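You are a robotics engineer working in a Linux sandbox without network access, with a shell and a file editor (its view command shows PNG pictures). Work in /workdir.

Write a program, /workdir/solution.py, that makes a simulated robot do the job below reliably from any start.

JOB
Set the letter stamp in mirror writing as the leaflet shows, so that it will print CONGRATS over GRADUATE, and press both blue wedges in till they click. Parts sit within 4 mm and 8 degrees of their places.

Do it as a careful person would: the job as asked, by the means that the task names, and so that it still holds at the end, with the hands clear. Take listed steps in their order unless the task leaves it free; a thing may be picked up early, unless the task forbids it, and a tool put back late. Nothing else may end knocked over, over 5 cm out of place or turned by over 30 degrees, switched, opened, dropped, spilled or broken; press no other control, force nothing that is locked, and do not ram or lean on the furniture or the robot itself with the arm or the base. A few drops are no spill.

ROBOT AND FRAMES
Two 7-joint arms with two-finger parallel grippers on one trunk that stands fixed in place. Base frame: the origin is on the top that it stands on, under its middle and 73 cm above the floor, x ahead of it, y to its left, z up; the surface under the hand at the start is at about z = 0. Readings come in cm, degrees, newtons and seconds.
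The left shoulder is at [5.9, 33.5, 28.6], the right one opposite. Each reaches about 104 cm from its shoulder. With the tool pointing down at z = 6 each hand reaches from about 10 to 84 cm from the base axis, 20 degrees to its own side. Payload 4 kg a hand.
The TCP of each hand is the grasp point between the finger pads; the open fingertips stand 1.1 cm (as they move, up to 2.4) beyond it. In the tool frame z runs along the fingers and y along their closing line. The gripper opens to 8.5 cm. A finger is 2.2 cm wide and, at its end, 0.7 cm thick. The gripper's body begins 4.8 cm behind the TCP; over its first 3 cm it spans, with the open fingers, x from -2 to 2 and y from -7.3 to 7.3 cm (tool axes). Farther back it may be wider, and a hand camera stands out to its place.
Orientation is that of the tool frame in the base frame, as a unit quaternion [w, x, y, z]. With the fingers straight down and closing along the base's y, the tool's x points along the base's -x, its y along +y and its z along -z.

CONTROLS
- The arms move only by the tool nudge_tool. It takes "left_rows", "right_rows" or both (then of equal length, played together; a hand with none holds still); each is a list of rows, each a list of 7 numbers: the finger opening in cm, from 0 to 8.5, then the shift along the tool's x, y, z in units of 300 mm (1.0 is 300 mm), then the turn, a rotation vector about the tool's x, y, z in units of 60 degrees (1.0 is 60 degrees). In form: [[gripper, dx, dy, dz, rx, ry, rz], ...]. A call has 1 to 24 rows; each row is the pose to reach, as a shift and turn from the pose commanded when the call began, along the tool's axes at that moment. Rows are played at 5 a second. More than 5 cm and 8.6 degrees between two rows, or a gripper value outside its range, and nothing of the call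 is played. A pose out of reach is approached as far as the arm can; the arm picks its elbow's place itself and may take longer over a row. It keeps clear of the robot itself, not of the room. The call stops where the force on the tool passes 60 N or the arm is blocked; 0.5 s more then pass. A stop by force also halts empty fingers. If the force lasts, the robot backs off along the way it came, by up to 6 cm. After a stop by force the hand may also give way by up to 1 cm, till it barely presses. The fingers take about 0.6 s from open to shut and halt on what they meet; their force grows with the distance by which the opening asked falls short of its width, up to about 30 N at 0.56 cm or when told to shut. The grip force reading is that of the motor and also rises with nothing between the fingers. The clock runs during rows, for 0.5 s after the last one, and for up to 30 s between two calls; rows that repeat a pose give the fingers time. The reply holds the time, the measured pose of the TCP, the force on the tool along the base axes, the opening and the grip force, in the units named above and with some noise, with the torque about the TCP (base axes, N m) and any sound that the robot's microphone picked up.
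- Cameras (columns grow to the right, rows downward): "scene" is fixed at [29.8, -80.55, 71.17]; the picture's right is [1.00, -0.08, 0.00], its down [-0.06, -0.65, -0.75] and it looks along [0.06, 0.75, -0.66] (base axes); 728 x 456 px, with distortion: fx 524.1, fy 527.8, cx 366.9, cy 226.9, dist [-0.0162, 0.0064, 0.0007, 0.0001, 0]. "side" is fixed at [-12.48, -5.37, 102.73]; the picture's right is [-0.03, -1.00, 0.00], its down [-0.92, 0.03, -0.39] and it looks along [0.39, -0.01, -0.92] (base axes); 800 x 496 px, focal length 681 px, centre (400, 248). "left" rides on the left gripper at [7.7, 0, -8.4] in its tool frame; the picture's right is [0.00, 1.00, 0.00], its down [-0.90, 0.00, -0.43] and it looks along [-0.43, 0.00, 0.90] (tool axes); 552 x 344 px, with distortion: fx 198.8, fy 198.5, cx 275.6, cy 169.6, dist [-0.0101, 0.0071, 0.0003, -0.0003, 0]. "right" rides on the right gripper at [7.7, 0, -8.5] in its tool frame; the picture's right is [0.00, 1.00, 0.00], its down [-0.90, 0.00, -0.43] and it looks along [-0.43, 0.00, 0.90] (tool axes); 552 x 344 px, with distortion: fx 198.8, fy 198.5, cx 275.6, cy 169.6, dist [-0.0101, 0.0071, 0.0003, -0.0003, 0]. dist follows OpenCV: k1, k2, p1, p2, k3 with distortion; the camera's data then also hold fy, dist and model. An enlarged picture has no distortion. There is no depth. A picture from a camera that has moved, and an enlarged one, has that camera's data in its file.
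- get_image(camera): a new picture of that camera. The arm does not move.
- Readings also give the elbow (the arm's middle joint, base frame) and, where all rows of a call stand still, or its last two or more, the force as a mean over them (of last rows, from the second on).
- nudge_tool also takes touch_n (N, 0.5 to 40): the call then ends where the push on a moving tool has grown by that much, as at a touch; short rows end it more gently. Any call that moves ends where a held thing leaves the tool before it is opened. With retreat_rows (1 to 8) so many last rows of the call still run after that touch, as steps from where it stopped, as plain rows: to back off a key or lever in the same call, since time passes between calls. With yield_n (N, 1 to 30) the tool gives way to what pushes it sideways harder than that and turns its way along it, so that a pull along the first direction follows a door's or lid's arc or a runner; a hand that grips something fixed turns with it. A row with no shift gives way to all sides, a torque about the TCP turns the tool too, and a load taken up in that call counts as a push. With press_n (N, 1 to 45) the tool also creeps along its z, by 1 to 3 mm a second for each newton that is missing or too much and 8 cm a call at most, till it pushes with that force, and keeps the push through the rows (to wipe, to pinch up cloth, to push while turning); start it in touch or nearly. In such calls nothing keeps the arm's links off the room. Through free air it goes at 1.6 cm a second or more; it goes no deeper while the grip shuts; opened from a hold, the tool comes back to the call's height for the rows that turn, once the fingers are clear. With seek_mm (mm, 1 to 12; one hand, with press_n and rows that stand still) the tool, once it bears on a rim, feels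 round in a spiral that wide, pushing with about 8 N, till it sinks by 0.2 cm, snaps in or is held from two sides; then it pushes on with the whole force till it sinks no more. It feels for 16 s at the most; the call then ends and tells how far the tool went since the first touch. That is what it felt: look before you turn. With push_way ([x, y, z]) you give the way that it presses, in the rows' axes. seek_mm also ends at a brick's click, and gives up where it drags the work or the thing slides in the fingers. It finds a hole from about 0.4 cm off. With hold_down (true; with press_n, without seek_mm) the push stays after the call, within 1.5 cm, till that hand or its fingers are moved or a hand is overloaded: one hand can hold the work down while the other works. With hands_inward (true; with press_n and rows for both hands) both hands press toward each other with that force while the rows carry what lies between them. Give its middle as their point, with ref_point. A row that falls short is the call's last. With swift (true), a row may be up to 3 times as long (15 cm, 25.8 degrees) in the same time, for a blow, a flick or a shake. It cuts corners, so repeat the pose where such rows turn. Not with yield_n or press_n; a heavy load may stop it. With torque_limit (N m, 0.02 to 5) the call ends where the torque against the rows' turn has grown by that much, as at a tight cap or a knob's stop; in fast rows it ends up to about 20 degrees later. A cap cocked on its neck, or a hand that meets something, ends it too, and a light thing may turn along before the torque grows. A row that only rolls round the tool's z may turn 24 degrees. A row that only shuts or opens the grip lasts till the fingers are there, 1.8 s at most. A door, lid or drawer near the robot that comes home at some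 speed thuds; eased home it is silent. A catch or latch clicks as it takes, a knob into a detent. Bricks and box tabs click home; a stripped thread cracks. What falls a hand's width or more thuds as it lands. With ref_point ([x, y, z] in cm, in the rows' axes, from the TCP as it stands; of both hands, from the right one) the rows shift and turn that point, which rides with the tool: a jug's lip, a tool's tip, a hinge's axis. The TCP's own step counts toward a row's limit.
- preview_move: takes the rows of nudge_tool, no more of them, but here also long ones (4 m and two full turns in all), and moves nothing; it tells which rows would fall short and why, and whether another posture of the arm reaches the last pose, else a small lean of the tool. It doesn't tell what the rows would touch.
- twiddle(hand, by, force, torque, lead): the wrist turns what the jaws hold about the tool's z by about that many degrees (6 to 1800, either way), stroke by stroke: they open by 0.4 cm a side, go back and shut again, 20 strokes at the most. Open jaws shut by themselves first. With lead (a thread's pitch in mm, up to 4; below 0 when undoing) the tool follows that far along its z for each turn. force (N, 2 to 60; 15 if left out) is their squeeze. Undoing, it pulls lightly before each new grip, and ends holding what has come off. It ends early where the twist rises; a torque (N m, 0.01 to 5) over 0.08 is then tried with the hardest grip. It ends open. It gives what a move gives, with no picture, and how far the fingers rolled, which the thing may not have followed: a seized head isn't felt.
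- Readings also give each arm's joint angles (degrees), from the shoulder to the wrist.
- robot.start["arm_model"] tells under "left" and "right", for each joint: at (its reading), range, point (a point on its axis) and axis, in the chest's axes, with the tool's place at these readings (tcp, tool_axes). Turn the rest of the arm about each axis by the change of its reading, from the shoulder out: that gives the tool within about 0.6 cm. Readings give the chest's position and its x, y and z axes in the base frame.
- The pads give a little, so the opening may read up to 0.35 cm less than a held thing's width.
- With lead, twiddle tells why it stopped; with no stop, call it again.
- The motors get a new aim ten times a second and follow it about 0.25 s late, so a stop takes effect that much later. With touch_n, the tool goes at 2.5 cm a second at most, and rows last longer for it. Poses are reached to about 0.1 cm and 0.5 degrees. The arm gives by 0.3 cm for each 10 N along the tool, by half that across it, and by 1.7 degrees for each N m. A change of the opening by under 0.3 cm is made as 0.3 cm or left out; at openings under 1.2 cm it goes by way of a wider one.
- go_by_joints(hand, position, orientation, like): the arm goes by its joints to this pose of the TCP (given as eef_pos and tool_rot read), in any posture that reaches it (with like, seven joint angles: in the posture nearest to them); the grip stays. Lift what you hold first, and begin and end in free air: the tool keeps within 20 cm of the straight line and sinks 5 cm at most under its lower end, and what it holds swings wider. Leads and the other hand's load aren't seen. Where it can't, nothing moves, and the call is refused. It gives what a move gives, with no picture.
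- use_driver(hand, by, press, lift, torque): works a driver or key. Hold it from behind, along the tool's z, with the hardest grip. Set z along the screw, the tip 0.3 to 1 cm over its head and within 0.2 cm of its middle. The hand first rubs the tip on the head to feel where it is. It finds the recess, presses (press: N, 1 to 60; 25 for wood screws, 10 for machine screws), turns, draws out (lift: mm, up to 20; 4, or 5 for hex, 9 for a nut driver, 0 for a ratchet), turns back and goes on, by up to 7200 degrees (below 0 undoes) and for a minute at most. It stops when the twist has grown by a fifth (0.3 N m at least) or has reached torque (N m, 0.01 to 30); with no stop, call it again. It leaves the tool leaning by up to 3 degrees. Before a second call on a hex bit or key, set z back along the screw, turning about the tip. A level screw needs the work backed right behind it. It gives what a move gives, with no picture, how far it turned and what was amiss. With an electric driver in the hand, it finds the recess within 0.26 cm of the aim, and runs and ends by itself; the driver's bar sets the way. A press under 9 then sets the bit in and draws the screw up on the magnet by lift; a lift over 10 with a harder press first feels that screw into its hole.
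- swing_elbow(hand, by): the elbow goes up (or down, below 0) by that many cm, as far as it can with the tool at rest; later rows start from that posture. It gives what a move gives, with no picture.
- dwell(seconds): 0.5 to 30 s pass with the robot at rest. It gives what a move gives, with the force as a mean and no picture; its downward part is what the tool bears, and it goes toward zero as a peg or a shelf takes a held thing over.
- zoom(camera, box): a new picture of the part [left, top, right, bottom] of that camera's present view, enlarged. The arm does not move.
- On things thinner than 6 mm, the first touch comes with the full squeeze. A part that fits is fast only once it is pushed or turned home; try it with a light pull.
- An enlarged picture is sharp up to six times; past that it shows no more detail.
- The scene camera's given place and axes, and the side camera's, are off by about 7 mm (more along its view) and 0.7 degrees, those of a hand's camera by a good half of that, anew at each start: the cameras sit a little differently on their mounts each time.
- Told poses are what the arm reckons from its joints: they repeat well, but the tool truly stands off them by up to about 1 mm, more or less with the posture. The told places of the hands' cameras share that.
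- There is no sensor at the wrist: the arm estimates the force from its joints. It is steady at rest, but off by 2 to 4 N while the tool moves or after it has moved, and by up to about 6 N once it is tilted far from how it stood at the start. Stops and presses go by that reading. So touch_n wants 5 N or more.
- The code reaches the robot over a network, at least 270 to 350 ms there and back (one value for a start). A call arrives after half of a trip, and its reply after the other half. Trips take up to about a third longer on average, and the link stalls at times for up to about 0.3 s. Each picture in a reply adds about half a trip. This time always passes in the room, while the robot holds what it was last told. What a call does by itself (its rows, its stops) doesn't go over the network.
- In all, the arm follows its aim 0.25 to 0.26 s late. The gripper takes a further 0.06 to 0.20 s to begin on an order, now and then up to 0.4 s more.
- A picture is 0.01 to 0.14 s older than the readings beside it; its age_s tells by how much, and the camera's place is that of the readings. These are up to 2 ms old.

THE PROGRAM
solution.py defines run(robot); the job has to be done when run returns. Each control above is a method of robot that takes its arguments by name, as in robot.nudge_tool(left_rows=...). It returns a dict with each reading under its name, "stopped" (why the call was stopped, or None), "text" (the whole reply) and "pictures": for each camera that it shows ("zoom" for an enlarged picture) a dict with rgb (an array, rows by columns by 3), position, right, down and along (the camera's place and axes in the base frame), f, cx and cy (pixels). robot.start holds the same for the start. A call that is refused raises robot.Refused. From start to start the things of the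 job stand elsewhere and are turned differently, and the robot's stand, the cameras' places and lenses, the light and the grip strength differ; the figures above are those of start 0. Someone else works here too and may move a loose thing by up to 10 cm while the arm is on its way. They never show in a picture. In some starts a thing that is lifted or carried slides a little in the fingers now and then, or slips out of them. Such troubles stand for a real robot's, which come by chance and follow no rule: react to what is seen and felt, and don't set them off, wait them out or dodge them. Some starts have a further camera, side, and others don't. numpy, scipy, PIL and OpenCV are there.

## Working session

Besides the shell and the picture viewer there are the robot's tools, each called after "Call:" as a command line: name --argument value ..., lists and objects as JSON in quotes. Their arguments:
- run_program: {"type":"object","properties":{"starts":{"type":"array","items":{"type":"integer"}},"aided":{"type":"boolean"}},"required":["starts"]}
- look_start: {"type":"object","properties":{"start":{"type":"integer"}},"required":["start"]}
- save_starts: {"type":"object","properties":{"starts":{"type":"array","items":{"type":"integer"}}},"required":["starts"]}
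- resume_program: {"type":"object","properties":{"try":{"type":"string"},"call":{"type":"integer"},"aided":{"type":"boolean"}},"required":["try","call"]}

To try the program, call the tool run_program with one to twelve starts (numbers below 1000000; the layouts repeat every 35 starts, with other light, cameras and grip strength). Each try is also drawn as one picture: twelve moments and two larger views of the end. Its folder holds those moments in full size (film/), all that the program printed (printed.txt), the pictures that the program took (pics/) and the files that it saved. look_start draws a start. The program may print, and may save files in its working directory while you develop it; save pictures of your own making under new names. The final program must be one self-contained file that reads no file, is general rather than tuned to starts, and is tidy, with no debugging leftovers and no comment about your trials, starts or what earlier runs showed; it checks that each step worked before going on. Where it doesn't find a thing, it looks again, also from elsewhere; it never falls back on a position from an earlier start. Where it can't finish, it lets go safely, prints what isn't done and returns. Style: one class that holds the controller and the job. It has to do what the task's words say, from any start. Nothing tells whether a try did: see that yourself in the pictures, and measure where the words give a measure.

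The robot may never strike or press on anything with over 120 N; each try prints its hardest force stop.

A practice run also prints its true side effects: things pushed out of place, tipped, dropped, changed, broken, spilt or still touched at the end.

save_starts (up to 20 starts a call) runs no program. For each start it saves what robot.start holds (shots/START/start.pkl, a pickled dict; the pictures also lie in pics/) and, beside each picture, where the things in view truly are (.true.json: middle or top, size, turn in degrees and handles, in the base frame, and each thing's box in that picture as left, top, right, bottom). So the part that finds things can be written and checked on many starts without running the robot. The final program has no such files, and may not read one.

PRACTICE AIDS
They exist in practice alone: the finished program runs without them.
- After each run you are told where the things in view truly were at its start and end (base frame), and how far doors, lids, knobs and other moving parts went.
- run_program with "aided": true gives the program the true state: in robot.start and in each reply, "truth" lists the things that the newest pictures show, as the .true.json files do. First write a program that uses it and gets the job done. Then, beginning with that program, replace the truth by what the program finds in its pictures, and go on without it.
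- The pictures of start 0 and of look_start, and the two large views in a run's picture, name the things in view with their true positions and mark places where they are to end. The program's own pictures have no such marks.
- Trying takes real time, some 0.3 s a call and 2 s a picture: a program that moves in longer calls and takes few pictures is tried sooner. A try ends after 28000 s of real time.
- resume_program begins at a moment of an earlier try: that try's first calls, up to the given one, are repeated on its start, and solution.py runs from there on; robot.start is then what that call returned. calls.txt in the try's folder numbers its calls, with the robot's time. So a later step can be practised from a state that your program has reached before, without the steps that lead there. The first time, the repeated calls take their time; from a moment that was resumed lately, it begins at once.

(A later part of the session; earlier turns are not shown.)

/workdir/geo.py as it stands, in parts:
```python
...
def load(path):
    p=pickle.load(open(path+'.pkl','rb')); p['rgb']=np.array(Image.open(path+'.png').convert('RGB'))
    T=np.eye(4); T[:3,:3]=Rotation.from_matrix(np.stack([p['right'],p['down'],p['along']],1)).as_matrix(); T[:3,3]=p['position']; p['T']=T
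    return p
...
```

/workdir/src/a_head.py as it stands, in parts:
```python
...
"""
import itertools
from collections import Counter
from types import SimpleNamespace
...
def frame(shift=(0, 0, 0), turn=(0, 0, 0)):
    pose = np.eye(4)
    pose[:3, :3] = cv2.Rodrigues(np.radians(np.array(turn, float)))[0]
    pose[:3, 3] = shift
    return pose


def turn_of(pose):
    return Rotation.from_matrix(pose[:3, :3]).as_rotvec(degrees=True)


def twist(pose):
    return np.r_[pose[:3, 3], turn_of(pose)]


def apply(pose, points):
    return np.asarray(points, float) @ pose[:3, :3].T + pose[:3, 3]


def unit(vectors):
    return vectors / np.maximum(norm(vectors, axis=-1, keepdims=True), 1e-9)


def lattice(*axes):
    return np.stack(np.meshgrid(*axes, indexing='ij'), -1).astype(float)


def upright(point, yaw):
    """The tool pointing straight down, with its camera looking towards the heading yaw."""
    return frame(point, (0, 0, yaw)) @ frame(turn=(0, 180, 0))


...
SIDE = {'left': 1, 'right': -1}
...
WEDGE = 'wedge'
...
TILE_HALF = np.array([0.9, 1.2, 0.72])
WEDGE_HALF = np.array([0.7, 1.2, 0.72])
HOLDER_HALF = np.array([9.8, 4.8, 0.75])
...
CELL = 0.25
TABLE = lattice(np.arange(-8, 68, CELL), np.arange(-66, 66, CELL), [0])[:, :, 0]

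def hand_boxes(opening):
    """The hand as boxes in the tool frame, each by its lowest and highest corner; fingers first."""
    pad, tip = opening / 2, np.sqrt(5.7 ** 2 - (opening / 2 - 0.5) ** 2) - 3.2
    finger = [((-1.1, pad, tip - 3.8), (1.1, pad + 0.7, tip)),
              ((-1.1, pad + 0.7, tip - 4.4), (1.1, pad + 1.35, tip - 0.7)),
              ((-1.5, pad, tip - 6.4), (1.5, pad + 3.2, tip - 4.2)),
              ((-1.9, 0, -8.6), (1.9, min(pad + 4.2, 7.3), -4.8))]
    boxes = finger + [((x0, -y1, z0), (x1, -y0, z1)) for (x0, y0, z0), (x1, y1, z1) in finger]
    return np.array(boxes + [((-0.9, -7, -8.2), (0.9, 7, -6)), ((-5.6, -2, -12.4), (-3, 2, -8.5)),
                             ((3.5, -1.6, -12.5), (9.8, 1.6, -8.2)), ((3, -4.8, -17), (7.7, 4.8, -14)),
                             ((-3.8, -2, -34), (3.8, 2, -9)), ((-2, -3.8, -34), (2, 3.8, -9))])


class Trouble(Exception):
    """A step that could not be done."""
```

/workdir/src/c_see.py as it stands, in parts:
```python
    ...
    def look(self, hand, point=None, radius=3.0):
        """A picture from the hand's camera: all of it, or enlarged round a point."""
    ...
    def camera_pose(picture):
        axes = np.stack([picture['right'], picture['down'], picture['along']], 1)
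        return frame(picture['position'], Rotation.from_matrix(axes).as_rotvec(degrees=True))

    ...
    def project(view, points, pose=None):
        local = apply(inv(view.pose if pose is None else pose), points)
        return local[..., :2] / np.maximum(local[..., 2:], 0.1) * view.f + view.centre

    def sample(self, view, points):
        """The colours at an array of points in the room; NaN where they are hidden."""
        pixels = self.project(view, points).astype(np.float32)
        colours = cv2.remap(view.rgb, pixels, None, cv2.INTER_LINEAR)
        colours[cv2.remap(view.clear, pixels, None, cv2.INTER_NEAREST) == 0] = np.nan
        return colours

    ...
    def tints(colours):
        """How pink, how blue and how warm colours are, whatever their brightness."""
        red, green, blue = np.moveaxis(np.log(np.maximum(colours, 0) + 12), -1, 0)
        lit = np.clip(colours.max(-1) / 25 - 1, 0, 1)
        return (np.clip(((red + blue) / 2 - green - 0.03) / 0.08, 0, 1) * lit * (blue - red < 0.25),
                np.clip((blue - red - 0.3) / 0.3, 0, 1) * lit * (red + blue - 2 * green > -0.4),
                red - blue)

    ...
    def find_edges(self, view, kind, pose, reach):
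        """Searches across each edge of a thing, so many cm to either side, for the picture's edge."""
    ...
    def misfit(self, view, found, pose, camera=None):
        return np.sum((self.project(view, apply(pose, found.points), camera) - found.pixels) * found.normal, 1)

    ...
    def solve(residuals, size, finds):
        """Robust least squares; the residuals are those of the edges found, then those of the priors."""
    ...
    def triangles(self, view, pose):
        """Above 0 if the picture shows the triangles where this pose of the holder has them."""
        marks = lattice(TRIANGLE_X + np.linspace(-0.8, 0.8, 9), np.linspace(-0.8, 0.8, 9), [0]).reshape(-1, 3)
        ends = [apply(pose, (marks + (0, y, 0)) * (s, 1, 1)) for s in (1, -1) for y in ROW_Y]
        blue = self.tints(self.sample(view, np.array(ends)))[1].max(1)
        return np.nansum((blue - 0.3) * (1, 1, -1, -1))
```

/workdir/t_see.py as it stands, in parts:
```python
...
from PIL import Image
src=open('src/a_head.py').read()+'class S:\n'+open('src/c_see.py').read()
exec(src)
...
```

```bash
cd /workdir; python3 - <<'E'
s=open('src/c_see.py').read()
old=s[s.index("        blue = self.tints(self.sample(view, np.array(ends)))"):]
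s=s.replace(old,"""        cool = -self.tints(self.sample(view, np.array(ends)))[2]
        contrast = np.sort(cool, 1)[:, -6] - np.median(cool, 1)
        return np.nansum((np.minimum(contrast, 0.25) - 0.1) * (1, 1, -1, -1))

""")
s=s.replace("np.linspace(-0.8, 0.8, 9), np.linspace(-0.8, 0.8, 9)","np.linspace(-0.6, 0.6, 7), np.linspace(-1.4, 1.4, 15)")
open('src/c_see.py','w').write(s)
E
cat > src/b_move.py <<'E'
class StampSetter:
    """The controller and the job."""

    def __init__(self, robot):
        self.robot = robot
        self.state = dict(robot.start)
        self.aim = {hand: self.tool(hand) for hand in SIDE}
        self.opening = dict.fromkeys(SIDE, WIDE)
        self.shoulder = {hand: np.add(robot.start['arm_model'][hand]['point'][1], robot.start['chest position'])
                         for hand in SIDE}
        self.told_mount = {hand: inv(self.aim[hand]) @ self.camera_pose(robot.start['pictures'][hand])
                           for hand in SIDE}
        self.mount = dict(self.told_mount)
        self.white = {}
        self.room = None
        self.holder = None
        self.parts = []
        self.filled = [0, 0]
        self.active = None
        self.held = None

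    # ------------------------------------------------------------------ moving

    def tool(self, hand):
        w, x, y, z = self.state[hand + '_tool_rot']
        return frame(self.state[hand + '_eef_pos'], Rotation.from_quat([x, y, z, w]).as_rotvec(degrees=True))

    def rows(self, hand, poses):
        steps = [twist(inv(self.aim[hand]) @ pose) / (30, 30, 30, 60, 60, 60) for pose in poses]
        return {hand + '_rows': [[float(self.opening[hand]), *map(float, step)] for step in steps]}

    def play(self, hand, poses, **options):
        """Takes the tool through the poses; tells whether it got to the last one."""
        for first in range(0, len(poses), 20):
            batch = poses[first:first + 20]
            self.state.update(self.robot.nudge_tool(**self.rows(hand, batch), **options))
            error = twist(inv(batch[-1]) @ self.tool(hand))
            if self.state['stopped'] or norm(error[:3]) > 0.8 or norm(error[3:]) > 2.5:
                self.aim[hand] = self.tool(hand)
                return False
            self.aim[hand] = batch[-1]
        return True

    @staticmethod
    def line(start, end, stride=4.9, angle=8.5):
        turn, shift = turn_of(inv(start) @ end), end[:3, 3] - start[:3, 3]
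        count = max(1, int(np.ceil(max(norm(shift) / stride, norm(turn) / angle))))
        return [frame(shift * k / count) @ start @ frame(turn=turn * k / count) for k in range(1, count + 1)]

    def move(self, hand, goal, stride=2.0, **options):
        """Moves the tool in a straight line."""
        return self.play(hand, self.line(self.aim[hand], goal, stride), **options)

    def set_fingers(self, hand, opening):
        self.opening[hand] = opening
        self.play(hand, [self.aim[hand]] * 2)
        return self.state[hand + '_grip_width']

    def to_polar(self, hand, pose):
        """Radius, heading, height, roll and lean of a tool pose about the arm's own column.

        The roll runs from 0 to 360 over the range of the last joint."""
        offset = pose[:2, 3] - self.shoulder[hand][:2]
        heading = np.degrees(np.arctan2(offset[1], offset[0]))
        local = frame(turn=(0, 0, -heading)) @ pose
        lean = unit(np.cross((0, 0, -1), local[:3, 2])) * np.degrees(np.arccos(np.clip(-local[2, 2], -1, 1)))
        x, y = -(frame(turn=-lean) @ local)[:2, 0]
        return np.array([norm(offset), heading, pose[2, 3], SIDE[hand] * np.degrees(np.arctan2(y, x)) % 360, *lean[:2]])

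    def from_polar(self, hand, polar):
        radius, heading, height, roll, *lean = polar
        return (frame((*self.shoulder[hand][:2], 0), (0, 0, heading)) @ frame((radius, 0, height), (*lean, 0))
                @ upright((0, 0, 0), SIDE[hand] * roll))

    def sweep(self, hand, corners):
        """Tool poses along a path whose corners are given in polar form."""
        poses = [self.from_polar(hand, corners[0])]
        for start, end in itertools.pairwise(corners):
            change = end - start
            length = norm((change[0], np.radians(change[1]) * max(start[0], end[0]), change[2]))
            angle = abs(change[1] + SIDE[hand] * change[3]) + norm(change[4:])
            count = max(1, int(np.ceil(max(length / 4.5, angle / 8))))
            for k in range(1, count + 1):
                poses += self.line(poses[-1], self.from_polar(hand, start + change * k / count))
        return poses[1:]

    def route(self, hand, goal, start=None):
        """The shortest of several paths through free air to a pose, or None."""
        first, last = self.to_polar(hand, self.aim[hand] if start is None else start), self.to_polar(hand, goal)
        if start is None:
            first[3] += 360 * round((180 - self.state[hand + '_joint angles'][6] - first[3]) / 360)
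        paths = [[first, last]]
        for height in (0, 13, 20):
            up = [np.r_[polar[:2], max(polar[2], height), polar[3:]] for polar in (first, last)]
            paths.append([first, *up, last])
            for x, y in itertools.product((30, 24), (0, 12, -12, 24, -24)):
                hub = self.to_polar(hand, upright((x, y, max(up[0][2], up[1][2])), 0))[:3]
                paths.append([first, up[0], np.r_[hub, first[3:]], np.r_[hub, last[3:]], up[1], last])
        paths.sort(key=lambda path: np.sum(norm(np.diff(path, axis=0)[:, :3] * (1, 0.7, 2), axis=1)))
        ends = [self.from_polar(hand, polar) for polar in (first, last)]
        needed = min(1.0, self.clearance(ends, self.opening[hand]) - 0.1)
        reach = min(0, *(self.reach(hand, pose) for pose in ends)) - 0.1
        for path in paths:
            corners = [b for a, b in itertools.pairwise([None] + path) if a is None or norm(a - b) > 1e-6]
            poses = self.sweep(hand, corners * (1 if len(corners) > 1 else 2))
            if (min(self.reach(hand, pose) for pose in poses) > reach
                    and self.clearance(poses, self.opening[hand]) > needed):
                return poses
        return None

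    def in_reach(self, hand, poses):
        """Asks the robot whether the arm can follow the poses."""
        picks = np.unique(np.linspace(0, len(poses) - 1, 22).round().astype(int))
        try:
            return 'fall short' not in self.robot.preview_move(**self.rows(hand, [poses[k] for k in picks]))['text']
        except self.robot.Refused:
            return False

    def travel(self, hand, goal):
        """Takes a hand through free air to a pose."""
        self.use(hand)
        poses = self.route(hand, goal)
        return poses is not None and self.play(hand, poses)

    def use(self, hand):
        """Parks the other arm, if that one was at work."""
        other, self.active = self.active, hand
        if other not in (hand, None):
            side = SIDE[other]
            poses = self.route(other, upright((22, 58 * side, 25), 177 * side))
            if poses is None or not self.play(other, poses):
                self.active = other
                raise Trouble(f'the {other} arm could not be parked')

    def reach(self, hand, pose):
        """How many cm the wrist is inside the range that the arm can give it."""
        distance = norm(apply(pose, (0, 0, -WRIST)) - self.shoulder[hand])
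        return min(distance - 25.5, 71.5 - distance)

    def clearance(self, poses, opening, ignore=None):
        """The least free room round the hand at these poses; below 0 it would touch something."""
        if self.room is None:
            return 9.0
        points = np.vstack([apply(pose, hand_points(opening)) for pose in poses])
        cells = (points - (*TABLE[0, 0, :2], 0)) / (2 * CELL)
        least = ndimage.map_coordinates(self.room, cells.T, order=1, mode='nearest').min() - 0.8
        points = points[points[:, 2] < 5]
        boxes = [(part.pose, WEDGE_HALF) if part.kind == WEDGE else
                 (part.pose @ frame((0, 0, 0.06)), TILE_HALF + (0, 0, 0.06))
                 for part in self.parts if part is not ignore]
        if ignore is not self.holder:
            boxes += [(self.holder.pose, HOLDER_HALF * (1, 1, 0) + (0, 0, 1.1 if any(self.filled) else 0))]
        for pose, half in boxes:
            near = points[norm(points - pose[:3, 3], axis=1) < norm(half) + 1.5]
            beyond = abs(apply(inv(pose), near)) - half
            least = np.min(norm(np.maximum(beyond, 0), axis=1) + np.minimum(beyond.max(1), 0), initial=least)
        return least

E
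cat > src/d_survey.py <<'E'
    # ------------------------------------------------------------------ surveying the table

    def overlook(self, hand, x, y):
        """A wide picture of the table from above the point (x, y), or None."""
        self.opening[hand] = WIDE
        return self.look(hand) if self.travel(hand, upright((x, y, 28), 90 * SIDE[hand])) else None

    def survey(self):
        """Finds the holder, the free room, the cameras' true places and the parts."""
        for hand in SIDE:
            x, y, z = self.aim[hand][:3, 3]
            self.move(hand, frame((min(38 - x, 0), 0, max(28 - z, 0))) @ self.aim[hand], 4.5)
            self.active = hand
            self.use(None)
        views = [self.overlook(hand, 33, y * side) for hand, side in SIDE.items() for y in STATIONS[::-1]]
        views = [view for view in views if view]
        self.find_holder(views)
        self.map_room(views)
        for hand in ('right', 'left'):
            self.calibrate(hand)
            for view in views:
                view.pose = view.tool @ self.mount[view.hand]
            self.map_room(views)
            self.scan([(hand, 33, y * SIDE[hand]) for y in STATIONS])

    def find_holder(self, views=()):
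        """Finds the holder in the pictures, else in new ones from one place after another."""
        fresh = (self.overlook(hand, x, y * side) for x in (33, 24) for y in (-2, 14, 30) for hand, side in SIDE.items())
        for batch in itertools.chain([views], ([view] for view in fresh if view)):
            fits = [holder for holder in map(self.match_holder, batch) if holder.score > 0.8 and holder.seen > 0.4]
            if fits:
                self.holder = max(fits, key=lambda holder: holder.score * holder.seen)
                return
        raise Trouble('the holder was not found')

    def map_room(self, views):
        """Works out the distance to the things at the back of the table and to the robot's columns."""
        x, y = TABLE[..., 0], TABLE[..., 1]
        corners = apply(self.holder.pose, lattice(*[(-v, v) for v in HOLDER_HALF + 0.5]).reshape(-1, 3) - (0, 0, 0.75))
        table = np.zeros(x.shape, bool)
        for view in views:
            colours = cv2.GaussianBlur(self.sample(view, TABLE), (5, 5), 1)
            pink, blue, warm = self.tints(colours)
            table |= (warm > 0.3) | (pink > 0.3) | (blue > 0.3)
            middle = (x > 18) & (x < 38) & (abs(y) < 30) & (warm < 0.15)
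            if middle.sum() * CELL ** 2 > 100:
                patches = ndimage.label(warm < np.median(warm[middle]) + 0.045)[0]
                table |= np.isin(patches, patches[middle & (patches > 0)])
            eye = view.pose[:3, 3]
            shadow = eye + (corners - eye) * (eye[2] / (eye[2] - corners[:, 2:])) - TABLE[0, 0]
            mask = np.zeros(x.shape, np.uint8)
            table |= cv2.fillConvexPoly(mask, cv2.convexHull(np.int32(shadow[:, 1::-1] / CELL)), 1) > 0
        on_table = ndimage.minimum_filter1d(table[(x[:, 0] > 15) & (x[:, 0] < 33)].mean(0), 9) > 0.5
        blocked = ndimage.binary_opening(~table & (x > 33), np.ones((11, 11))) & on_table
        patches = ndimage.label(blocked)[0]
        blocked = np.logical_or.accumulate(blocked & np.isin(patches, patches[x > 58]), 0)
        self.blocked = blocked
        height = (blocked * np.maximum(TUB_HEIGHT, LEAFLET_SLOPE * CELL * np.cumsum(blocked, 0)))[::2, ::2, None]
        x, y, z = x[::2, ::2, None], y[::2, ::2, None], np.arange(0, 44, 2 * CELL)
        room = ndimage.distance_transform_edt(z >= height, 2 * CELL) - TUB_FLARE * np.minimum(z / TUB_HEIGHT, 1)
        for column in self.shoulder.values():
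            room = np.minimum(room, np.hypot(x - 6, y - column[1]) - 4.7)
        self.room = np.minimum(room, np.hypot(x, y) - np.where(z < 6, 5, 6.5))

    def calibrate(self, hand):
        """Finds how the camera truly sits on the hand, from pictures of the holder from all sides."""
        self.opening[hand] = WIDE
        views = []
        for roll, height, lean in ((60, 24, 0), (125, 12, -18), (180, 20, 22), (235, 11, 0), (300, 22, -14),
                                   (200, 26, 0), (150, 17, 0), (90, 17, 0)):
            polar = self.to_polar(hand, upright(self.holder.pose[:3, 3], 0))
            pose = (self.from_polar(hand, (*polar[:3], roll, 0, 0)) @ frame(turn=(0, lean, 0))
                    @ frame((-6, 0, -height)))
            if (len(views) < 5 and self.reach(hand, pose) > 0 and self.clearance([pose], WIDE) > 1
                    and self.travel(hand, pose)):
                view = self.look(hand, self.holder.pose[:3, 3], 9)
                holder = self.match_holder(view)
                if holder.score > 0.8:
                    if views and norm(holder.pose[:3, 3] - self.holder.pose[:3, 3]) > 1.5:
                        views = []
                    views.append((view, holder.pose))
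                    self.holder = holder
        if len(views) < 3:
            raise Trouble(f'the {hand} camera could not be calibrated')
        first = views[0][1]
        views = [(view, pose if pose[:3, 0] @ first[:3, 0] > 0 else pose @ frame(turn=(0, 0, 180))) for view, pose in views]
        finds = [self.find_edges(view, 'holder', pose, 0.1) for view, pose in views]
        if sum(self.triangles(view, pose) for view, pose in views) < 0:
            first = first @ frame(turn=(0, 0, 180))
            finds = [self.find_edges(view, 'holder', pose @ frame(turn=(0, 0, 180)), 0.1) for view, pose in views]
        mount, holder = self.told_mount[hand], first
        for span in (40, 10, 4, 2):
            def residuals(step):
                camera, pose = mount @ frame(step[:3], step[3:6]), holder @ frame(step[6:9], step[9:])
                errors = [self.misfit(view, found, pose, view.tool @ camera) for (view, _), found in zip(views, finds)]
                return np.concatenate(errors + [twist(inv(self.told_mount[hand]) @ camera) / 0.5])

            for found in finds:
                found.span = span
            step = self.solve(residuals, 12, finds)
            mount, holder = mount @ frame(step[:3], step[3:6]), holder @ frame(step[6:9], step[9:])
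        self.mount[hand], self.holder.pose = mount, holder

    def on_table(self, point):
        """Whether a loose part could lie at this point."""
        i, j = np.clip((point[:2] - TABLE[0, 0, :2]) / CELL, 0, np.array(TABLE.shape[:2]) - 1).astype(int)
        return (not self.blocked[i, j] and norm(point[:2]) > 6.5
                and any(abs(apply(inv(self.holder.pose), point)[:2]) > HOLDER_HALF[:2]))

    def scan(self, stations):
        """Looks from each station for parts that are not yet known well."""
        for hand, x, y in stations:
            view = self.overlook(hand, x, y)
            for blue, point in self.spots(view) if view else ():
                slant = norm(point[:2] - view.pose[:2, 3]) / view.pose[2, 3]
                known = [part for part in self.parts if norm(part.pose[:2, 3] - point[:2]) < 1.5]
                if self.on_table(point) and slant < 1.3 and not any(part.score > SURE for part in known):
                    self.note(self.examine(hand, blue, point))

    def examine(self, hand, blue, point):
        """The part of that colour which lies nearest to the point in an enlarged picture, or None."""
        view = self.look(hand, point)
        spots = [spot for spot in self.spots(view, np.r_[point[:2], 1]) if spot[0] == blue]
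        return self.identify(view, *spots[0]) if spots and norm(spots[0][1][:2] - point[:2]) < 1.8 else None

    def note(self, part):
        """Keeps a part on the list, unless a better view of it is there."""
        if part is not None and part.score > DOUBTFUL and part.seen > 0.7:
            same = [old for old in self.parts if norm(old.pose[:2, 3] - part.pose[:2, 3]) < 1.5]
            if all(old.score < part.score for old in same):
                self.parts = [old for old in self.parts if not any(old is one for one in same)] + [part]

E
python3 - <<'E'
s=open('/workdir/src/a_head.py').read()
s=s.replace("import itertools\n","import functools\nimport itertools\n")
s=s.replace("""

def hand_boxes""","""STATIONS = (6, 23, 40)

# What stands at the back of the table is taken to be as high as the tub and to rise like the leaflet.
TUB_HEIGHT = 10.5
TUB_FLARE = 0.8
LEAFLET_SLOPE = 3.0

# Scores of a fit, finger openings, and how far the wrist is behind the grasp point.
SURE, DOUBTFUL = 0.8, 0.45
WIDE = 8.5
WRIST = 31.0


def hand_boxes""")
s=s.replace("""class Trouble""","""@functools.cache
def hand_points(opening):
    \"\"\"Points over the hand's surface, closest together on the fingertips.\"\"\"
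    points = []
    for low, high in hand_boxes(opening):
        gap = 0.3 if high[2] > 0 else 1.0 if low[2] > -20 else 2.0
        grid = lattice(*[np.linspace(a, b, int(np.ceil((b - a) / gap)) + 1) for a, b in zip(low, high)])
        points.append(grid[((grid == low) | (grid == high)).any(-1)])
    return np.vstack(points)


class Trouble""")
open('/workdir/src/a_head.py','w').write(s)
E
cat > src/dev_base.py <<'E'


import pickle, time
from PIL import Image
LOG=open('log.txt','w',buffering=1)
def log(*a): print(*[np.round(x,2).tolist() if isinstance(x,np.ndarray) else round(float(x),3) if isinstance(x,float) else x for x in a],file=LOG)
def brief(t): return None if t is None else '%s %s s%.2f v%.2f'%(t.kind,np.round(twist(t.pose),2).tolist(),t.score,t.seen)
class Dev(StampSetter):
    n=0
    def develop(self,hand,p,opening):
        self.n+=1
        pickle.dump(dict({k:v for k,v in p.items() if k!='rgb'},hand=hand,opening=opening,mount=self.told_mount[hand],cal=self.mount[hand],filled=list(self.filled),holder=self.holder and self.holder.pose),open('v%03d.pkl'%self.n,'wb'))
        log('view',self.n,hand,'f',p['f'])
        return super().develop(hand,p,opening)
    def play(self,hand,poses,**kw):
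        ok=super().play(hand,poses,**kw); s=self.state
        log('play',hand,len(poses),ok,'t',s['clock'],'at',np.array(s[hand+'_eef_pos']),'err',twist(inv(poses[-1])@self.tool(hand)),'F',s[hand+'_wrist_force'],'w',s[hand+'_grip_width'],s['stopped'],kw or '',*(() if ok and 'click' not in s['text'] and 'thud' not in s['text'] else (s['text'][:300].replace('\n',' / '),)),*((np.round(s[hand+'_joint angles']),) if len(poses)>4 else ()))
        return ok
    def identify(self,*a):
        t=super().identify(*a); log('identify',brief(t)); return t
    def match_holder(self,v):
        t=super().match_holder(v); log('match',brief(t),self.triangles(v,t.pose)); return t
    def calibrate(self,hand):
        super().calibrate(hand); log('cal',hand,twist(inv(self.told_mount[hand])@self.mount[hand]),brief(self.holder))
E
cat > src/dev_survey.py <<'E'
def run(robot):
    d=Dev(robot); t=time.time(); d.survey()
    pickle.dump(dict(parts=d.parts,holder=d.holder,blocked=d.blocked,mount=d.mount,white=d.white,shoulder=d.shoulder),open('survey.pkl','wb'))
    print(''.join(sorted(p.kind[0] for p in d.parts)),min(p.score for p in d.parts),time.time()-t)
E
cat > build.sh <<'E'
#!/bin/bash
cd /workdir/src
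cat a_head.py b_move.py c_see.py d_survey.py $(ls e_*.py 2>/dev/null) > ../core.py
if [ -n "$1" ]; then cat ../core.py dev_base.py "$@" > ../solution.py; else cat ../core.py z_run.py > ../solution.py; fi
python3 -m py_compile ../solution.py
E
chmod +x build.sh; ./build.sh dev_survey.py; ls runs/008_start1/pics | head -5
```

```text
000_left.json
000_left.png
000_right.json
000_right.png
000_scene.json
```

Call:
run_program --starts '[0]'

```text
start 0: the program ran to its end; ended at 136 s after 86 calls; force stops 0; side effects: none; picture: runs/009_start0/film.png
truly, at the start (base frame, cm): stamp holder middle [34.7, 3.5, 1.2], turned -90.0 degrees; letter c tile middle [43.2, 20.7, 1.1], turned 89.0 degrees; letter o tile middle [43.1, 5.1, 1.2], turned -153.0 degrees; letter n tile middle [21.6, 12.2, 1.3], turned 92.0 degrees; letter g tile middle [38.2, -11.5, 1.3], turned -88.0 degrees; letter r tile middle [43.0, -27.8, 1.2], turned -69.0 degrees; letter a tile middle [26.9, -9.9, 1.3], turned -73.0 degrees; letter t tile middle [24.1, -22.9, 1.3], turned 24.0 degrees; letter s tile middle [21.8, -14.2, 1.3], turned -130.0 degrees; letter g tile middle [46.3, -19.2, 0.9], turned 31.0 degrees; letter r tile middle [25.8, -28.2, 1.3], turned 151.0 degrees; letter a tile middle [23.2, -3.1, 1.3], turned 160.0 degrees; letter d tile middle [26.3, 9.8, 1.3], turned 146.0 degrees; letter u tile middle [19.9, 15.8, 1.1], turned -83.0 degrees; letter a tile middle [23.4, 2.4, 1.3], turned 45.0 degrees; letter t tile middle [33.3, 30.8, 1.3], turned 47.0 degrees
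truly, at the end (base frame, cm): stamp holder middle [34.7, 3.5, 1.2], turned -90.0 degrees; letter c tile middle [43.2, 20.7, 1.1], turned 89.0 degrees; letter o tile middle [43.1, 5.1, 1.2], turned -153.0 degrees; letter n tile middle [21.6, 12.2, 1.3], turned 92.0 degrees; letter g tile middle [38.2, -11.5, 1.3], turned -88.0 degrees; letter r tile middle [43.0, -27.8, 1.2], turned -69.0 degrees; letter a tile middle [26.9, -9.9, 1.3], turned -73.0 degrees; letter t tile middle [24.1, -22.9, 1.3], turned 24.0 degrees; letter s tile middle [21.8, -14.2, 1.3], turned -130.0 degrees; letter g tile middle [46.3, -19.2, 0.9], turned 31.0 degrees; letter r tile middle [25.8, -28.2, 1.3], turned 151.0 degrees; letter a tile middle [23.2, -3.1, 1.3], turned 160.0 degrees; letter d tile middle [26.3, 9.8, 1.3], turned 146.0 degrees; letter u tile middle [19.9, 15.8, 1.1], turned -83.0 degrees; letter a tile middle [23.4, 2.4, 1.3], turned 45.0 degrees; letter t tile middle [33.3, 30.8, 1.3], turned 47.0 degrees
AAACDEGGNORRSTTTUww 0.45440563579522986 158.7896122932434
```

```bash
cd /workdir; grep -v '^view' runs/009_start0/log.txt | cut -c1-230; ls runs/009_start0/pics | head -12; du -sh runs/009_start0; df -h . | tail -1
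```

```text
play left 3 True t 1.3 at [37.98, 19.97, 27.92] err [0.02, 0.01, 0.08, -0.12, -0.46, -0.11] F [0.4, -0.9, -0.3] w 8.52 None 
play left 23 True t 7.5 at [21.89, 58.0, 25.01] err [-0.11, 0.01, -0.01, -0.11, 0.35, -0.36] F [0.7, 0.5, 1.9] w 8.52 None  [-68.0, 3.0, -10.0, 115.0, 0.0, 62.0, 60.0]
play right 2 True t 8.7 at [37.95, -13.8, 32.96] err [0.05, -0.02, 0.05, -0.0, -0.11, -0.0] F [1.9, 0.0, -0.5] w 8.52 None 
play right 23 True t 15.0 at [22.0, -57.99, 25.04] err [0.0, -0.01, -0.04, -0.23, 0.11, 0.02] F [2.1, -0.3, -0.5] w 8.52 None  [-48.0, 2.0, 9.0, 116.0, -0.0, 62.0, 61.0]
play left 11 True t 18.0 at [32.91, 39.96, 28.02] err [0.04, 0.09, -0.02, 0.08, -0.24, 0.16] F [-0.2, -0.2, -0.6] w 8.52 None  [-45.0, -1.0, -29.0, 113.0, -0.0, 68.0, 106.0]
play left 4 True t 20.9 at [33.03, 23.1, 27.99] err [-0.1, -0.03, 0.01, 0.08, -0.24, -0.16] F [1.2, -0.4, -0.8] w 8.52 None 
play left 5 True t 23.1 at [33.02, 5.97, 27.94] err [0.03, -0.02, 0.06, 0.08, -0.4, -0.08] F [0.3, 1.1, -1.8] w 8.52 None  [7.0, 19.0, -51.0, 97.0, 15.0, 72.0, 29.0]
play left 16 True t 28.4 at [22.0, 58.03, 25.02] err [-0.0, -0.03, -0.02, -0.11, 0.12, 0.09] F [0.5, -1.2, -0.9] w 8.52 None  [-62.0, 3.0, -4.0, 115.0, 0.0, 62.0, 61.0]
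play right 11 True t 31.4 at [33.04, -40.0, 28.06] err [-0.0, 0.04, -0.06, -0.08, -0.41, -0.16] F [-0.5, -1.5, 0.1] w 8.52 None  [-26.0, -2.0, -11.0, 113.0, 0.0, 68.0, 105.0]
play right 4 True t 34.2 at [33.03, -23.06, 28.03] err [-0.06, 0.03, -0.03, 0.0, -0.16, 0.08] F [2.2, -1.9, -0.7] w 8.52 None 
play right 5 True t 36.4 at [32.92, -5.99, 28.03] err [0.01, -0.08, -0.03, 0.08, -0.41, 0.16] F [2.0, -1.5, -0.8] w 8.52 None  [15.0, 16.0, -39.0, 97.0, 11.0, 71.0, 34.0]
match holder [43.04, 65.01, 1.87, -1.04, -0.42, 85.0] s0.26 v0.95 0.202
match holder [34.5, 3.72, 1.58, -0.36, -0.3, -90.75] s1.00 v0.37 0.3
match holder [34.69, 3.69, 1.41, -0.09, -0.37, -90.65] s1.00 v1.00 0.342
match holder [55.46, -43.46, 1.84, -1.06, -0.93, -94.09] s0.54 v1.00 -0.024
match holder [20.42, -57.54, 1.77, 0.61, 0.21, -0.3] s0.49 v0.78 0.084
match holder [34.59, 3.52, 1.5, -0.43, 0.11, -89.97] s1.00 v0.82 0.189
play right 11 True t 44.8 at [40.58, 2.85, 25.41] err [0.05, -0.05, -0.0, 0.13, 0.22, 0.17] F [-0.5, -0.8, 0.1] w 8.52 None  [17.0, 38.0, -53.0, 78.0, 30.0, 79.0, 102.0]
match holder [34.55, 3.32, 1.35, 0.2, -0.04, -89.94] s1.00 v1.00 0.488
play right 11 True t 48.8 at [35.15, 1.37, 14.58] err [-0.03, -0.0, 0.05, -0.21, -0.14, 0.05] F [1.5, 0.0, 0.2] w 8.52 None  [42.0, 40.0, -28.0, 88.0, 31.0, 73.0, 27.0]
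match holder [34.58, 3.31, 1.37, 0.0, -0.1, -89.92] s1.00 v0.83 0.191
play right 12 True t 53.2 at [26.54, -6.98, 17.81] err [0.05, -0.05, -0.13, -0.12, 0.03, -0.07] F [1.8, -0.3, 0.5] w 8.52 None  [26.0, 3.0, -26.0, 138.0, 4.0, 18.0, -3.0]
match holder [34.76, 3.64, 1.44, -0.05, -0.27, -90.04] s1.00 v0.92 0.242
play right 10 True t 57.1 at [28.64, 3.98, 12.44] err [-0.13, -0.05, -0.0, 0.11, -0.0, 0.01] F [1.9, -1.1, 0.8] w 8.52 None  [52.0, 30.0, -8.0, 104.0, 6.0, 46.0, -66.0]
match holder [34.76, 3.49, 1.39, -0.03, 0.2, -89.94] s1.00 v1.00 0.489
play right 10 True t 60.9 at [34.49, 3.94, 24.3] err [-0.04, 0.08, -0.1, -0.16, -0.02, -0.09] F [1.1, 0.1, 0.8] w 8.52 None  [45.0, 21.0, 2.0, 95.0, -16.0, 60.0, -103.0]
match holder [34.69, 3.44, 1.32, 0.1, 0.03, -89.86] s1.00 v0.87 0.3
cal right [0.15, 0.32, -0.41, 0.04, -0.28, 0.25] holder [34.65, 3.38, 1.87, 0.18, -0.01, -90.27] s1.00 v0.87
play right 22 True t 68.8 at [32.93, -5.98, 27.96] err [0.02, -0.07, 0.04, -0.0, 0.16, 0.08] F [3.0, -0.4, 0.7] w 8.52 None  [26.0, 13.0, -24.0, 98.0, 6.0, 70.0, 39.0]
identify A [23.33, 2.37, 1.18, 1.08, 1.31, 44.27] s0.86 v1.00
identify O [43.01, 5.01, 1.02, 3.75, 16.35, 25.42] s0.85 v1.00
identify D [26.27, 9.77, 1.11, -0.13, 0.37, 145.89] s0.80 v0.98
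identify A [23.08, -3.14, 1.03, -0.33, -0.4, 160.07] s0.88 v1.00
identify A [26.78, -9.97, 1.07, 0.41, 0.22, -72.89] s0.90 v1.00
identify G [38.05, -11.61, 1.08, -1.08, 0.69, -88.0] s0.83 v1.00
identify S [21.65, -14.22, 1.14, 0.21, 0.87, 49.38] s0.87 v1.00
identify G [45.96, -19.08, 0.96, 1.64, 1.12, 30.5] s0.84 v1.00
identify T [23.86, -23.09, 0.89, 0.13, -0.11, 24.04] s0.85 v1.00
identify R [25.54, -28.41, 0.92, 0.64, -0.88, 150.95] s0.76 v1.00
identify R [42.81, -27.96, 0.94, -10.47, 14.04, -68.75] s0.72 v1.00
play right 5 True t 79.3 at [32.93, -23.05, 28.04] err [-0.05, -0.07, -0.04, -0.0, 0.16, 0.08] F [2.3, 0.0, -0.9] w 8.52 None  [6.0, -0.0, -14.0, 112.0, -0.0, 68.0, 70.0]
identify R [25.7, -28.23, 1.17, 0.91, 0.2, 150.55] s0.83 v1.00
identify R [42.95, -27.99, 0.8, -9.58, 14.7, -68.4] s0.86 v1.00
identify wedge [14.79, -21.25, 0.69, 3.05, 4.81, -18.04] s0.86 v1.00
identify T [59.1, -27.77, 0.85, -17.64, 5.36, -111.55] s0.45 v1.00
identify U [57.4, -42.91, 0.96, 0.6, 12.02, 45.71] s0.40 v0.80
play right 4 True t 86.2 at [33.02, -39.98, 28.01] err [0.02, 0.02, -0.01, -0.0, 0.16, 0.08] F [1.5, 0.9, 1.6] w 8.52 None 
identify E [54.09, -41.13, 1.03, 15.06, 21.32, -174.07] s0.39 v1.00
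identify S [56.13, -27.34, 0.95, 18.47, 17.9, 160.53] s0.39 v0.97
identify G [53.96, -43.66, 0.94, -5.93, 21.81, 166.9] s0.40 v1.00
identify N [58.19, -30.23, 1.06, -8.69, 9.88, 77.19] s0.34 v1.00
identify U [57.14, -41.81, 0.98, -5.84, 7.47, -91.9] s0.42 v1.00
identify N [57.09, -44.84, 1.05, 2.13, -12.43, 73.93] s0.38 v1.00
play right 11 True t 95.0 at [22.02, -57.96, 25.02] err [0.02, -0.04, -0.02, 0.22, 0.24, 0.25] F [2.6, 0.0, 0.4] w 8.52 None  [-33.0, 2.0, 26.0, 116.0, -1.0, 62.0, 62.0]
play left 21 True t 101.7 at [40.42, 4.88, 25.91] err [0.04, 0.1, -0.04, 0.0, -0.0, 0.02] F [1.0, -0.4, -0.9] w 8.52 None  [4.0, 31.0, -55.0, 88.0, 26.0, 75.0, 103.0]
match holder [34.86, 3.44, 1.37, 0.31, -0.27, -90.72] s1.00 v1.00 0.484
play left 11 True t 105.8 at [35.29, 5.47, 14.69] err [-0.09, -0.04, -0.03, 0.08, 0.18, 0.02] F [0.6, 0.3, 0.1] w 8.52 None  [34.0, 35.0, -29.0, 98.0, 30.0, 68.0, 25.0]
match holder [34.77, 3.78, 1.47, 0.24, 0.15, -90.72] s1.00 v0.84 0.3
play left 17 True t 111.2 at [28.85, 2.87, 12.49] err [0.01, -0.05, -0.02, -0.23, -0.02, -0.1] F [-0.7, -2.1, -0.5] w 8.52 None  [47.0, 24.0, -7.0, 115.0, 4.0, 41.0, -66.0]
match holder [34.43, 3.45, 1.37, -0.04, 0.31, -90.79] s1.00 v1.00 0.485
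play left 10 True t 115.7 at [34.24, 2.95, 24.12] err [-0.02, -0.04, 0.05, 0.11, 0.03, -0.01] F [-0.2, -1.1, -0.4] w 8.52 None  [40.0, 14.0, 4.0, 104.0, -17.0, 58.0, -101.0]
match holder [34.46, 3.15, 1.42, -0.01, -0.18, -90.75] s1.00 v0.88 0.184
play left 15 True t 120.6 at [29.1, 5.8, 27.41] err [0.02, 0.05, 0.01, -0.03, -0.11, 0.11] F [0.5, -0.9, -1.3] w 8.52 None  [39.0, 10.0, -12.0, 103.0, 2.0, 68.0, -25.0]
match holder [34.46, 3.64, 1.36, 0.09, 0.34, -90.67] s1.00 v0.99 0.484
cal left [0.05, 0.11, -0.64, 0.06, -0.28, 0.78] holder [34.63, 3.47, 1.99, -0.02, -0.16, -91.54] s1.00 v0.99
play left 8 True t 124.8 at [33.03, 5.94, 28.01] err [0.06, -0.03, -0.01, 0.16, -0.16, 0.08] F [-0.2, -1.7, -0.3] w 8.52 None  [30.0, 13.0, -19.0, 98.0, 5.0, 70.0, 40.0]
identify D [26.45, 10.04, 1.04, 0.24, 0.66, 144.69] s0.84 v1.00
identify N [21.8, 12.59, 1.03, 0.31, 0.11, 90.57] s0.90 v1.00
identify E [35.65, 19.37, 0.99, 0.59, 0.45, 134.6] s0.88 v1.00
identify U [20.18, 16.33, 0.77, 9.34, -10.21, -83.82] s0.85 v1.00
identify C [43.65, 20.59, 0.84, 14.19, 14.08, 87.2] s0.89 v1.00
identify wedge [30.64, 24.17, 0.82, -2.98, 1.83, -26.11] s0.99 v1.00
identify T [34.06, 31.11, 0.86, -0.27, 0.38, 45.38] s0.88 v1.00
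play left 5 True t 132.3 at [32.9, 23.01, 27.94] err [-0.01, 0.1, 0.06, 0.24, 0.08, -0.16] F [-0.6, -2.8, -0.8] w 8.52 None  [11.0, -0.0, -9.0, 112.0, -0.0, 68.0, 70.0]
play left 4 True t 135.2 at [33.01, 39.9, 28.03] err [0.1, -0.01, -0.03, 0.16, 0.0, -0.08] F [1.1, -0.5, -1.0] w 8.52 None 
000_left.json
000_left.png
000_right.json
000_right.png
000_scene.json
000_scene.png
000_side.json
000_side.png
010_zoom.json
010_zoom.png
013_zoom.json
013_zoom.png
20M	runs/009_start0
/dev/vda        252G  1.8G   80G   3% /
```

```bash
cd /workdir; cat > off.py <<'E'
import sys,pickle,time,glob,os,subprocess
from PIL import Image
subprocess.run('cd src; cat a_head.py b_move.py c_see.py d_survey.py $(ls e_*.py 2>/dev/null) > ../core.py',shell=True)
exec(compile(open('core.py').read(),'core.py','exec'))
np.set_printoptions(precision=2,suppress=True,linewidth=200)
def brief(t): return None if t is None else '%s %s s%.2f v%.2f'%(t.kind,np.round(twist(t.pose),2).tolist(),t.score,t.seen)
def mk(d,survey=True):
    s=StampSetter.__new__(StampSetter); s.white={}; s.mount={}; s.told_mount={}; s.filled=[0,0]; s.dir=d; s.parts=[]; s.held=None; s.active=None
    s.files=sorted(glob.glob(d+'/pics/*_zoom.png'),key=lambda f:int(os.path.basename(f).split('_')[0]))
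    s.shoulder={'left':np.array([5.9,33.5,28.6]),'right':np.array([5.9,-33.5,28.6])}
    if survey and os.path.exists(d+'/survey.pkl'): s.__dict__.update(pickle.load(open(d+'/survey.pkl','rb')))
    return s
def ld(s,n,cal=True):
    p=pickle.load(open(s.dir+'/v%03d.pkl'%n,'rb')); p['rgb']=np.array(Image.open(s.files[n-1]).convert('RGB'))
    h=p['hand']; s.told_mount[h]=p['mount']
    if cal or h not in s.mount: s.mount[h]=p['cal']
    s.filled=p['filled']; v=s.develop(h,p,p['opening']); v.meta=p; return v
def draw(s,v,*ts,k=1):
    im=cv2.resize(v.meta['rgb'],None,fx=k,fy=k,interpolation=cv2.INTER_CUBIC)
    for t in ts:
        f=s.find_edges(v,t.kind,t.pose,.12)
        for u,w in zip((s.project(v,apply(t.pose,f.points))+.5)*k,f.weight): cv2.circle(im,(int(u[0]),int(u[1])),k//2,(0,255,0) if w>.5 else (255,0,0),-1)
    return im
def grid(ims,cols,out='v/a.png',w=None):
    if w: ims=[cv2.resize(im,(w,im.shape[0]*w//im.shape[1]),interpolation=cv2.INTER_AREA) for im in ims]
    H=max(i.shape[0] for i in ims); W=max(i.shape[1] for i in ims); A=np.zeros((H*((len(ims)+cols-1)//cols),W*cols,3),np.uint8)
    for k,im in enumerate(ims): A[k//cols*H:k//cols*H+im.shape[0],k%cols*W:k%cols*W+im.shape[1]]=im
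    Image.fromarray(A).save(out)
def mapim(s,views):
    with np.errstate(all='ignore'):
        cs=np.array([s.sample(v,TABLE) for v in views]); d=np.array([norm(TABLE-v.pose[:3,3],axis=-1) for v in views]); d[np.isnan(cs[...,0])]=1e9
    im=np.nan_to_num(np.take_along_axis(cs,d.argmin(0)[None,...,None],0)[0]).clip(0,255).astype(np.uint8)
    b=s.blocked; im[b&~ndimage.binary_erosion(b)]=(255,0,0)
    return im[::-1,::-1].copy()
E
cat > t.py <<'E'
from off import *
s=mk('runs/009_start0'); V=[ld(s,n,False) for n in range(1,7)]; t=time.time(); s.map_room(V); print(time.time()-t)
ims=[mapim(s,V)]
for v in V:
    w=s.tints(cv2.GaussianBlur(s.sample(v,TABLE),(5,5),1))[2]
    ims.append(cv2.applyColorMap(np.clip(np.nan_to_num(w+.2)*255/.7,0,255).astype(np.uint8),cv2.COLORMAP_TURBO)[::-1,::-1,::-1])
grid(ims,3)
E
python3 t.py
```

```text
0.6987602710723877
```

View /workdir/v/a.png

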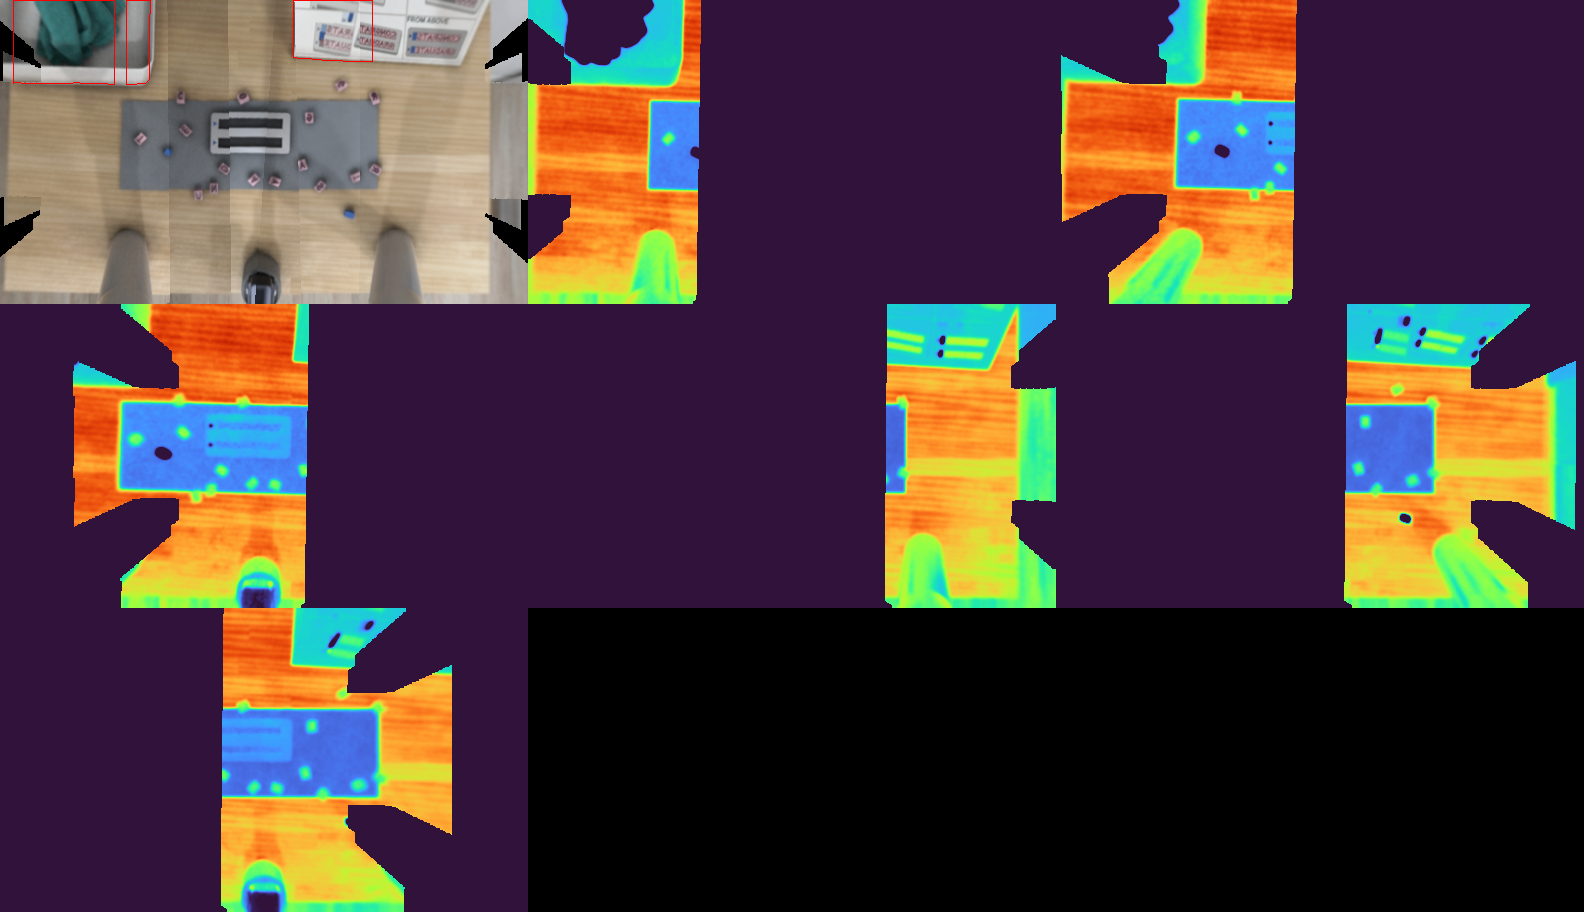

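```bash
cd /workdir; python3 - <<'E'
s=open('src/d_survey.py').read()
s=s.replace("table |= (warm > 0.3) | (pink > 0.3) | (blue > 0.3)","table |= (warm > 0.62 * np.median(warm[warm > 0.15])) | (pink > 0.3) | (blue > 0.3)")
s=s.replace("""        on_table = ndimage.minimum_filter1d(table[(x[:, 0] > 15) & (x[:, 0] < 33)].mean(0), 9) > 0.5
        blocked = ndimage.binary_opening(~table & (x > 33), np.ones((11, 11))) & on_table
""","""        across = y[0, table[(x[:, 0] > 15) & (x[:, 0] < 33)].mean(0) > 0.6]
        behind = ~table & (x > 33) & (y > across.min() + 2) & (y < across.max() - 2)
        blocked = ndimage.binary_opening(behind, np.ones((11, 11)))
""")
old=s[s.index("        for roll, height, lean in (("):s.index("            if (len(views) < 5")]
s=s.replace(old,"""        for roll, lean, offset in CALIBRATION_VIEWS:
            polar = self.to_polar(hand, upright(self.holder.pose[:3, 3], 0))
            pose = self.from_polar(hand, (*polar[:3], roll, 0, 0)) @ frame(turn=(0, lean, 0)) @ frame(offset)
""")
s=s.replace("len(views) < 5 and","len(views) < 6 and").replace("if len(views) < 3:","if len(views) < 4:")
open('src/d_survey.py','w').write(s)
s=open('src/a_head.py').read()
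s=s.replace("STATIONS = (6, 23, 40)\n","""STATIONS = (6, 23, 40)

# Roll, lean and shift of the tool about the holder; the last ones stand in for any that can't be had.
CALIBRATION_VIEWS = ((70, 0, (-4, 10, -24)), (70, 0, (-4, -10, -14)), (135, -20, (-6, 0, -13)),
                     (190, 20, (-6, 0, -20)), (270, 0, (-4, 10, -14)), (270, 0, (-4, -10, -24)),
                     (200, 0, (0, 8, -24)), (160, 0, (-6, -8, -17)), (110, 15, (-6, 0, -18)))
""")
open('src/a_head.py','w').write(s)
E
cat > src/dev_ins.py <<'E'
def run(robot):
    d=Dev(robot); d.survey()
    pickle.dump(dict(parts=d.parts,holder=d.holder,blocked=d.blocked,mount=d.mount,white=d.white,shoulder=d.shoulder),open('survey.pkl','wb'))
    print(''.join(sorted(p.kind[0] for p in d.parts)),min(p.score for p in d.parts))
    h='left'; part=[p for p in d.parts if p.kind=='N'][0]
    G=frame((-.3,0,-.72+.85+2.4))@upright((0,0,0),0)
    if not 30<d.to_polar(h,part.pose@G)[3]<330 or 1: 
        c=[part.pose,part.pose@frame(turn=(0,0,180))]; part.pose=min(c,key=lambda P:abs(d.to_polar(h,P@G)[3]-180))
    d.opening[h]=3.3
    d.travel(h,part.pose@G@frame((0,0,-4.5)))
    v=d.look(h,part.pose[:3,3],2.2); p=d.fit(v,'N',part.pose,(1,1,.15,6,6,30)); log('hover',brief(p),brief(part))
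    d.move(h,p.pose@G); log(d.set_fingers(h,0)); d.parts=[q for q in d.parts if q is not part]
    d.move(h,frame((0,0,3.5))@d.aim[h])
    def inhand(G):
        P=d.tool(h)@inv(G); v=d.look(h,P[:3,3],1.8); p=d.fit(v,'N',v.tool@inv(G),(.4,.1,.4,1,10,1)); g=inv(p.pose)@v.tool; log('inhand',twist(G@inv(g)),p.score); return g
    g=inhand(G)
    d.opening[h]=0
    def spot(x,y,z): return d.holder.pose@frame((x,2.25+y,z+.72))
    d.play(h,d.sweep(h,[d.to_polar(h,d.aim[h]),d.to_polar(h,spot(3,0,1.8)@g)]))
    def refit():
        v=d.look(h,d.holder.pose[:3,3],30); t=d.fit(v,'holder',d.holder.pose,(1,1,.1,.3,.3,3),(.4,.2,.1,.05)); log('holder',twist(inv(d.holder.pose)@t.pose),t.score,t.seen); d.holder=t; return v
    for dy in (0,.05,-.05,.1,-.1,.15,-.15,.2,-.2):
        log('=== dy',dy); refit(); g=inhand(g)
        d.move(h,spot(3,dy,.25)@g)
        log(' above',twist(inv(spot(3,0,0))@d.tool(h)@inv(g)))
        d.move(h,spot(3,dy,-.3)@g,.3)
        log(' in   ',twist(inv(spot(3,0,0))@d.tool(h)@inv(g)),d.state[h+'_wrist_force'])
        if dy==0:
            d.move(h,spot(3,dy,-.9)@g,.2)
            log(' floor',twist(inv(spot(3,0,0))@d.tool(h)@inv(g)),d.state[h+'_wrist_force']); refit(); inhand(g)
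        d.move(h,spot(3,0,1.8)@g)
    refit()
E
./build.sh dev_ins.py
```

```text
(no output)
```

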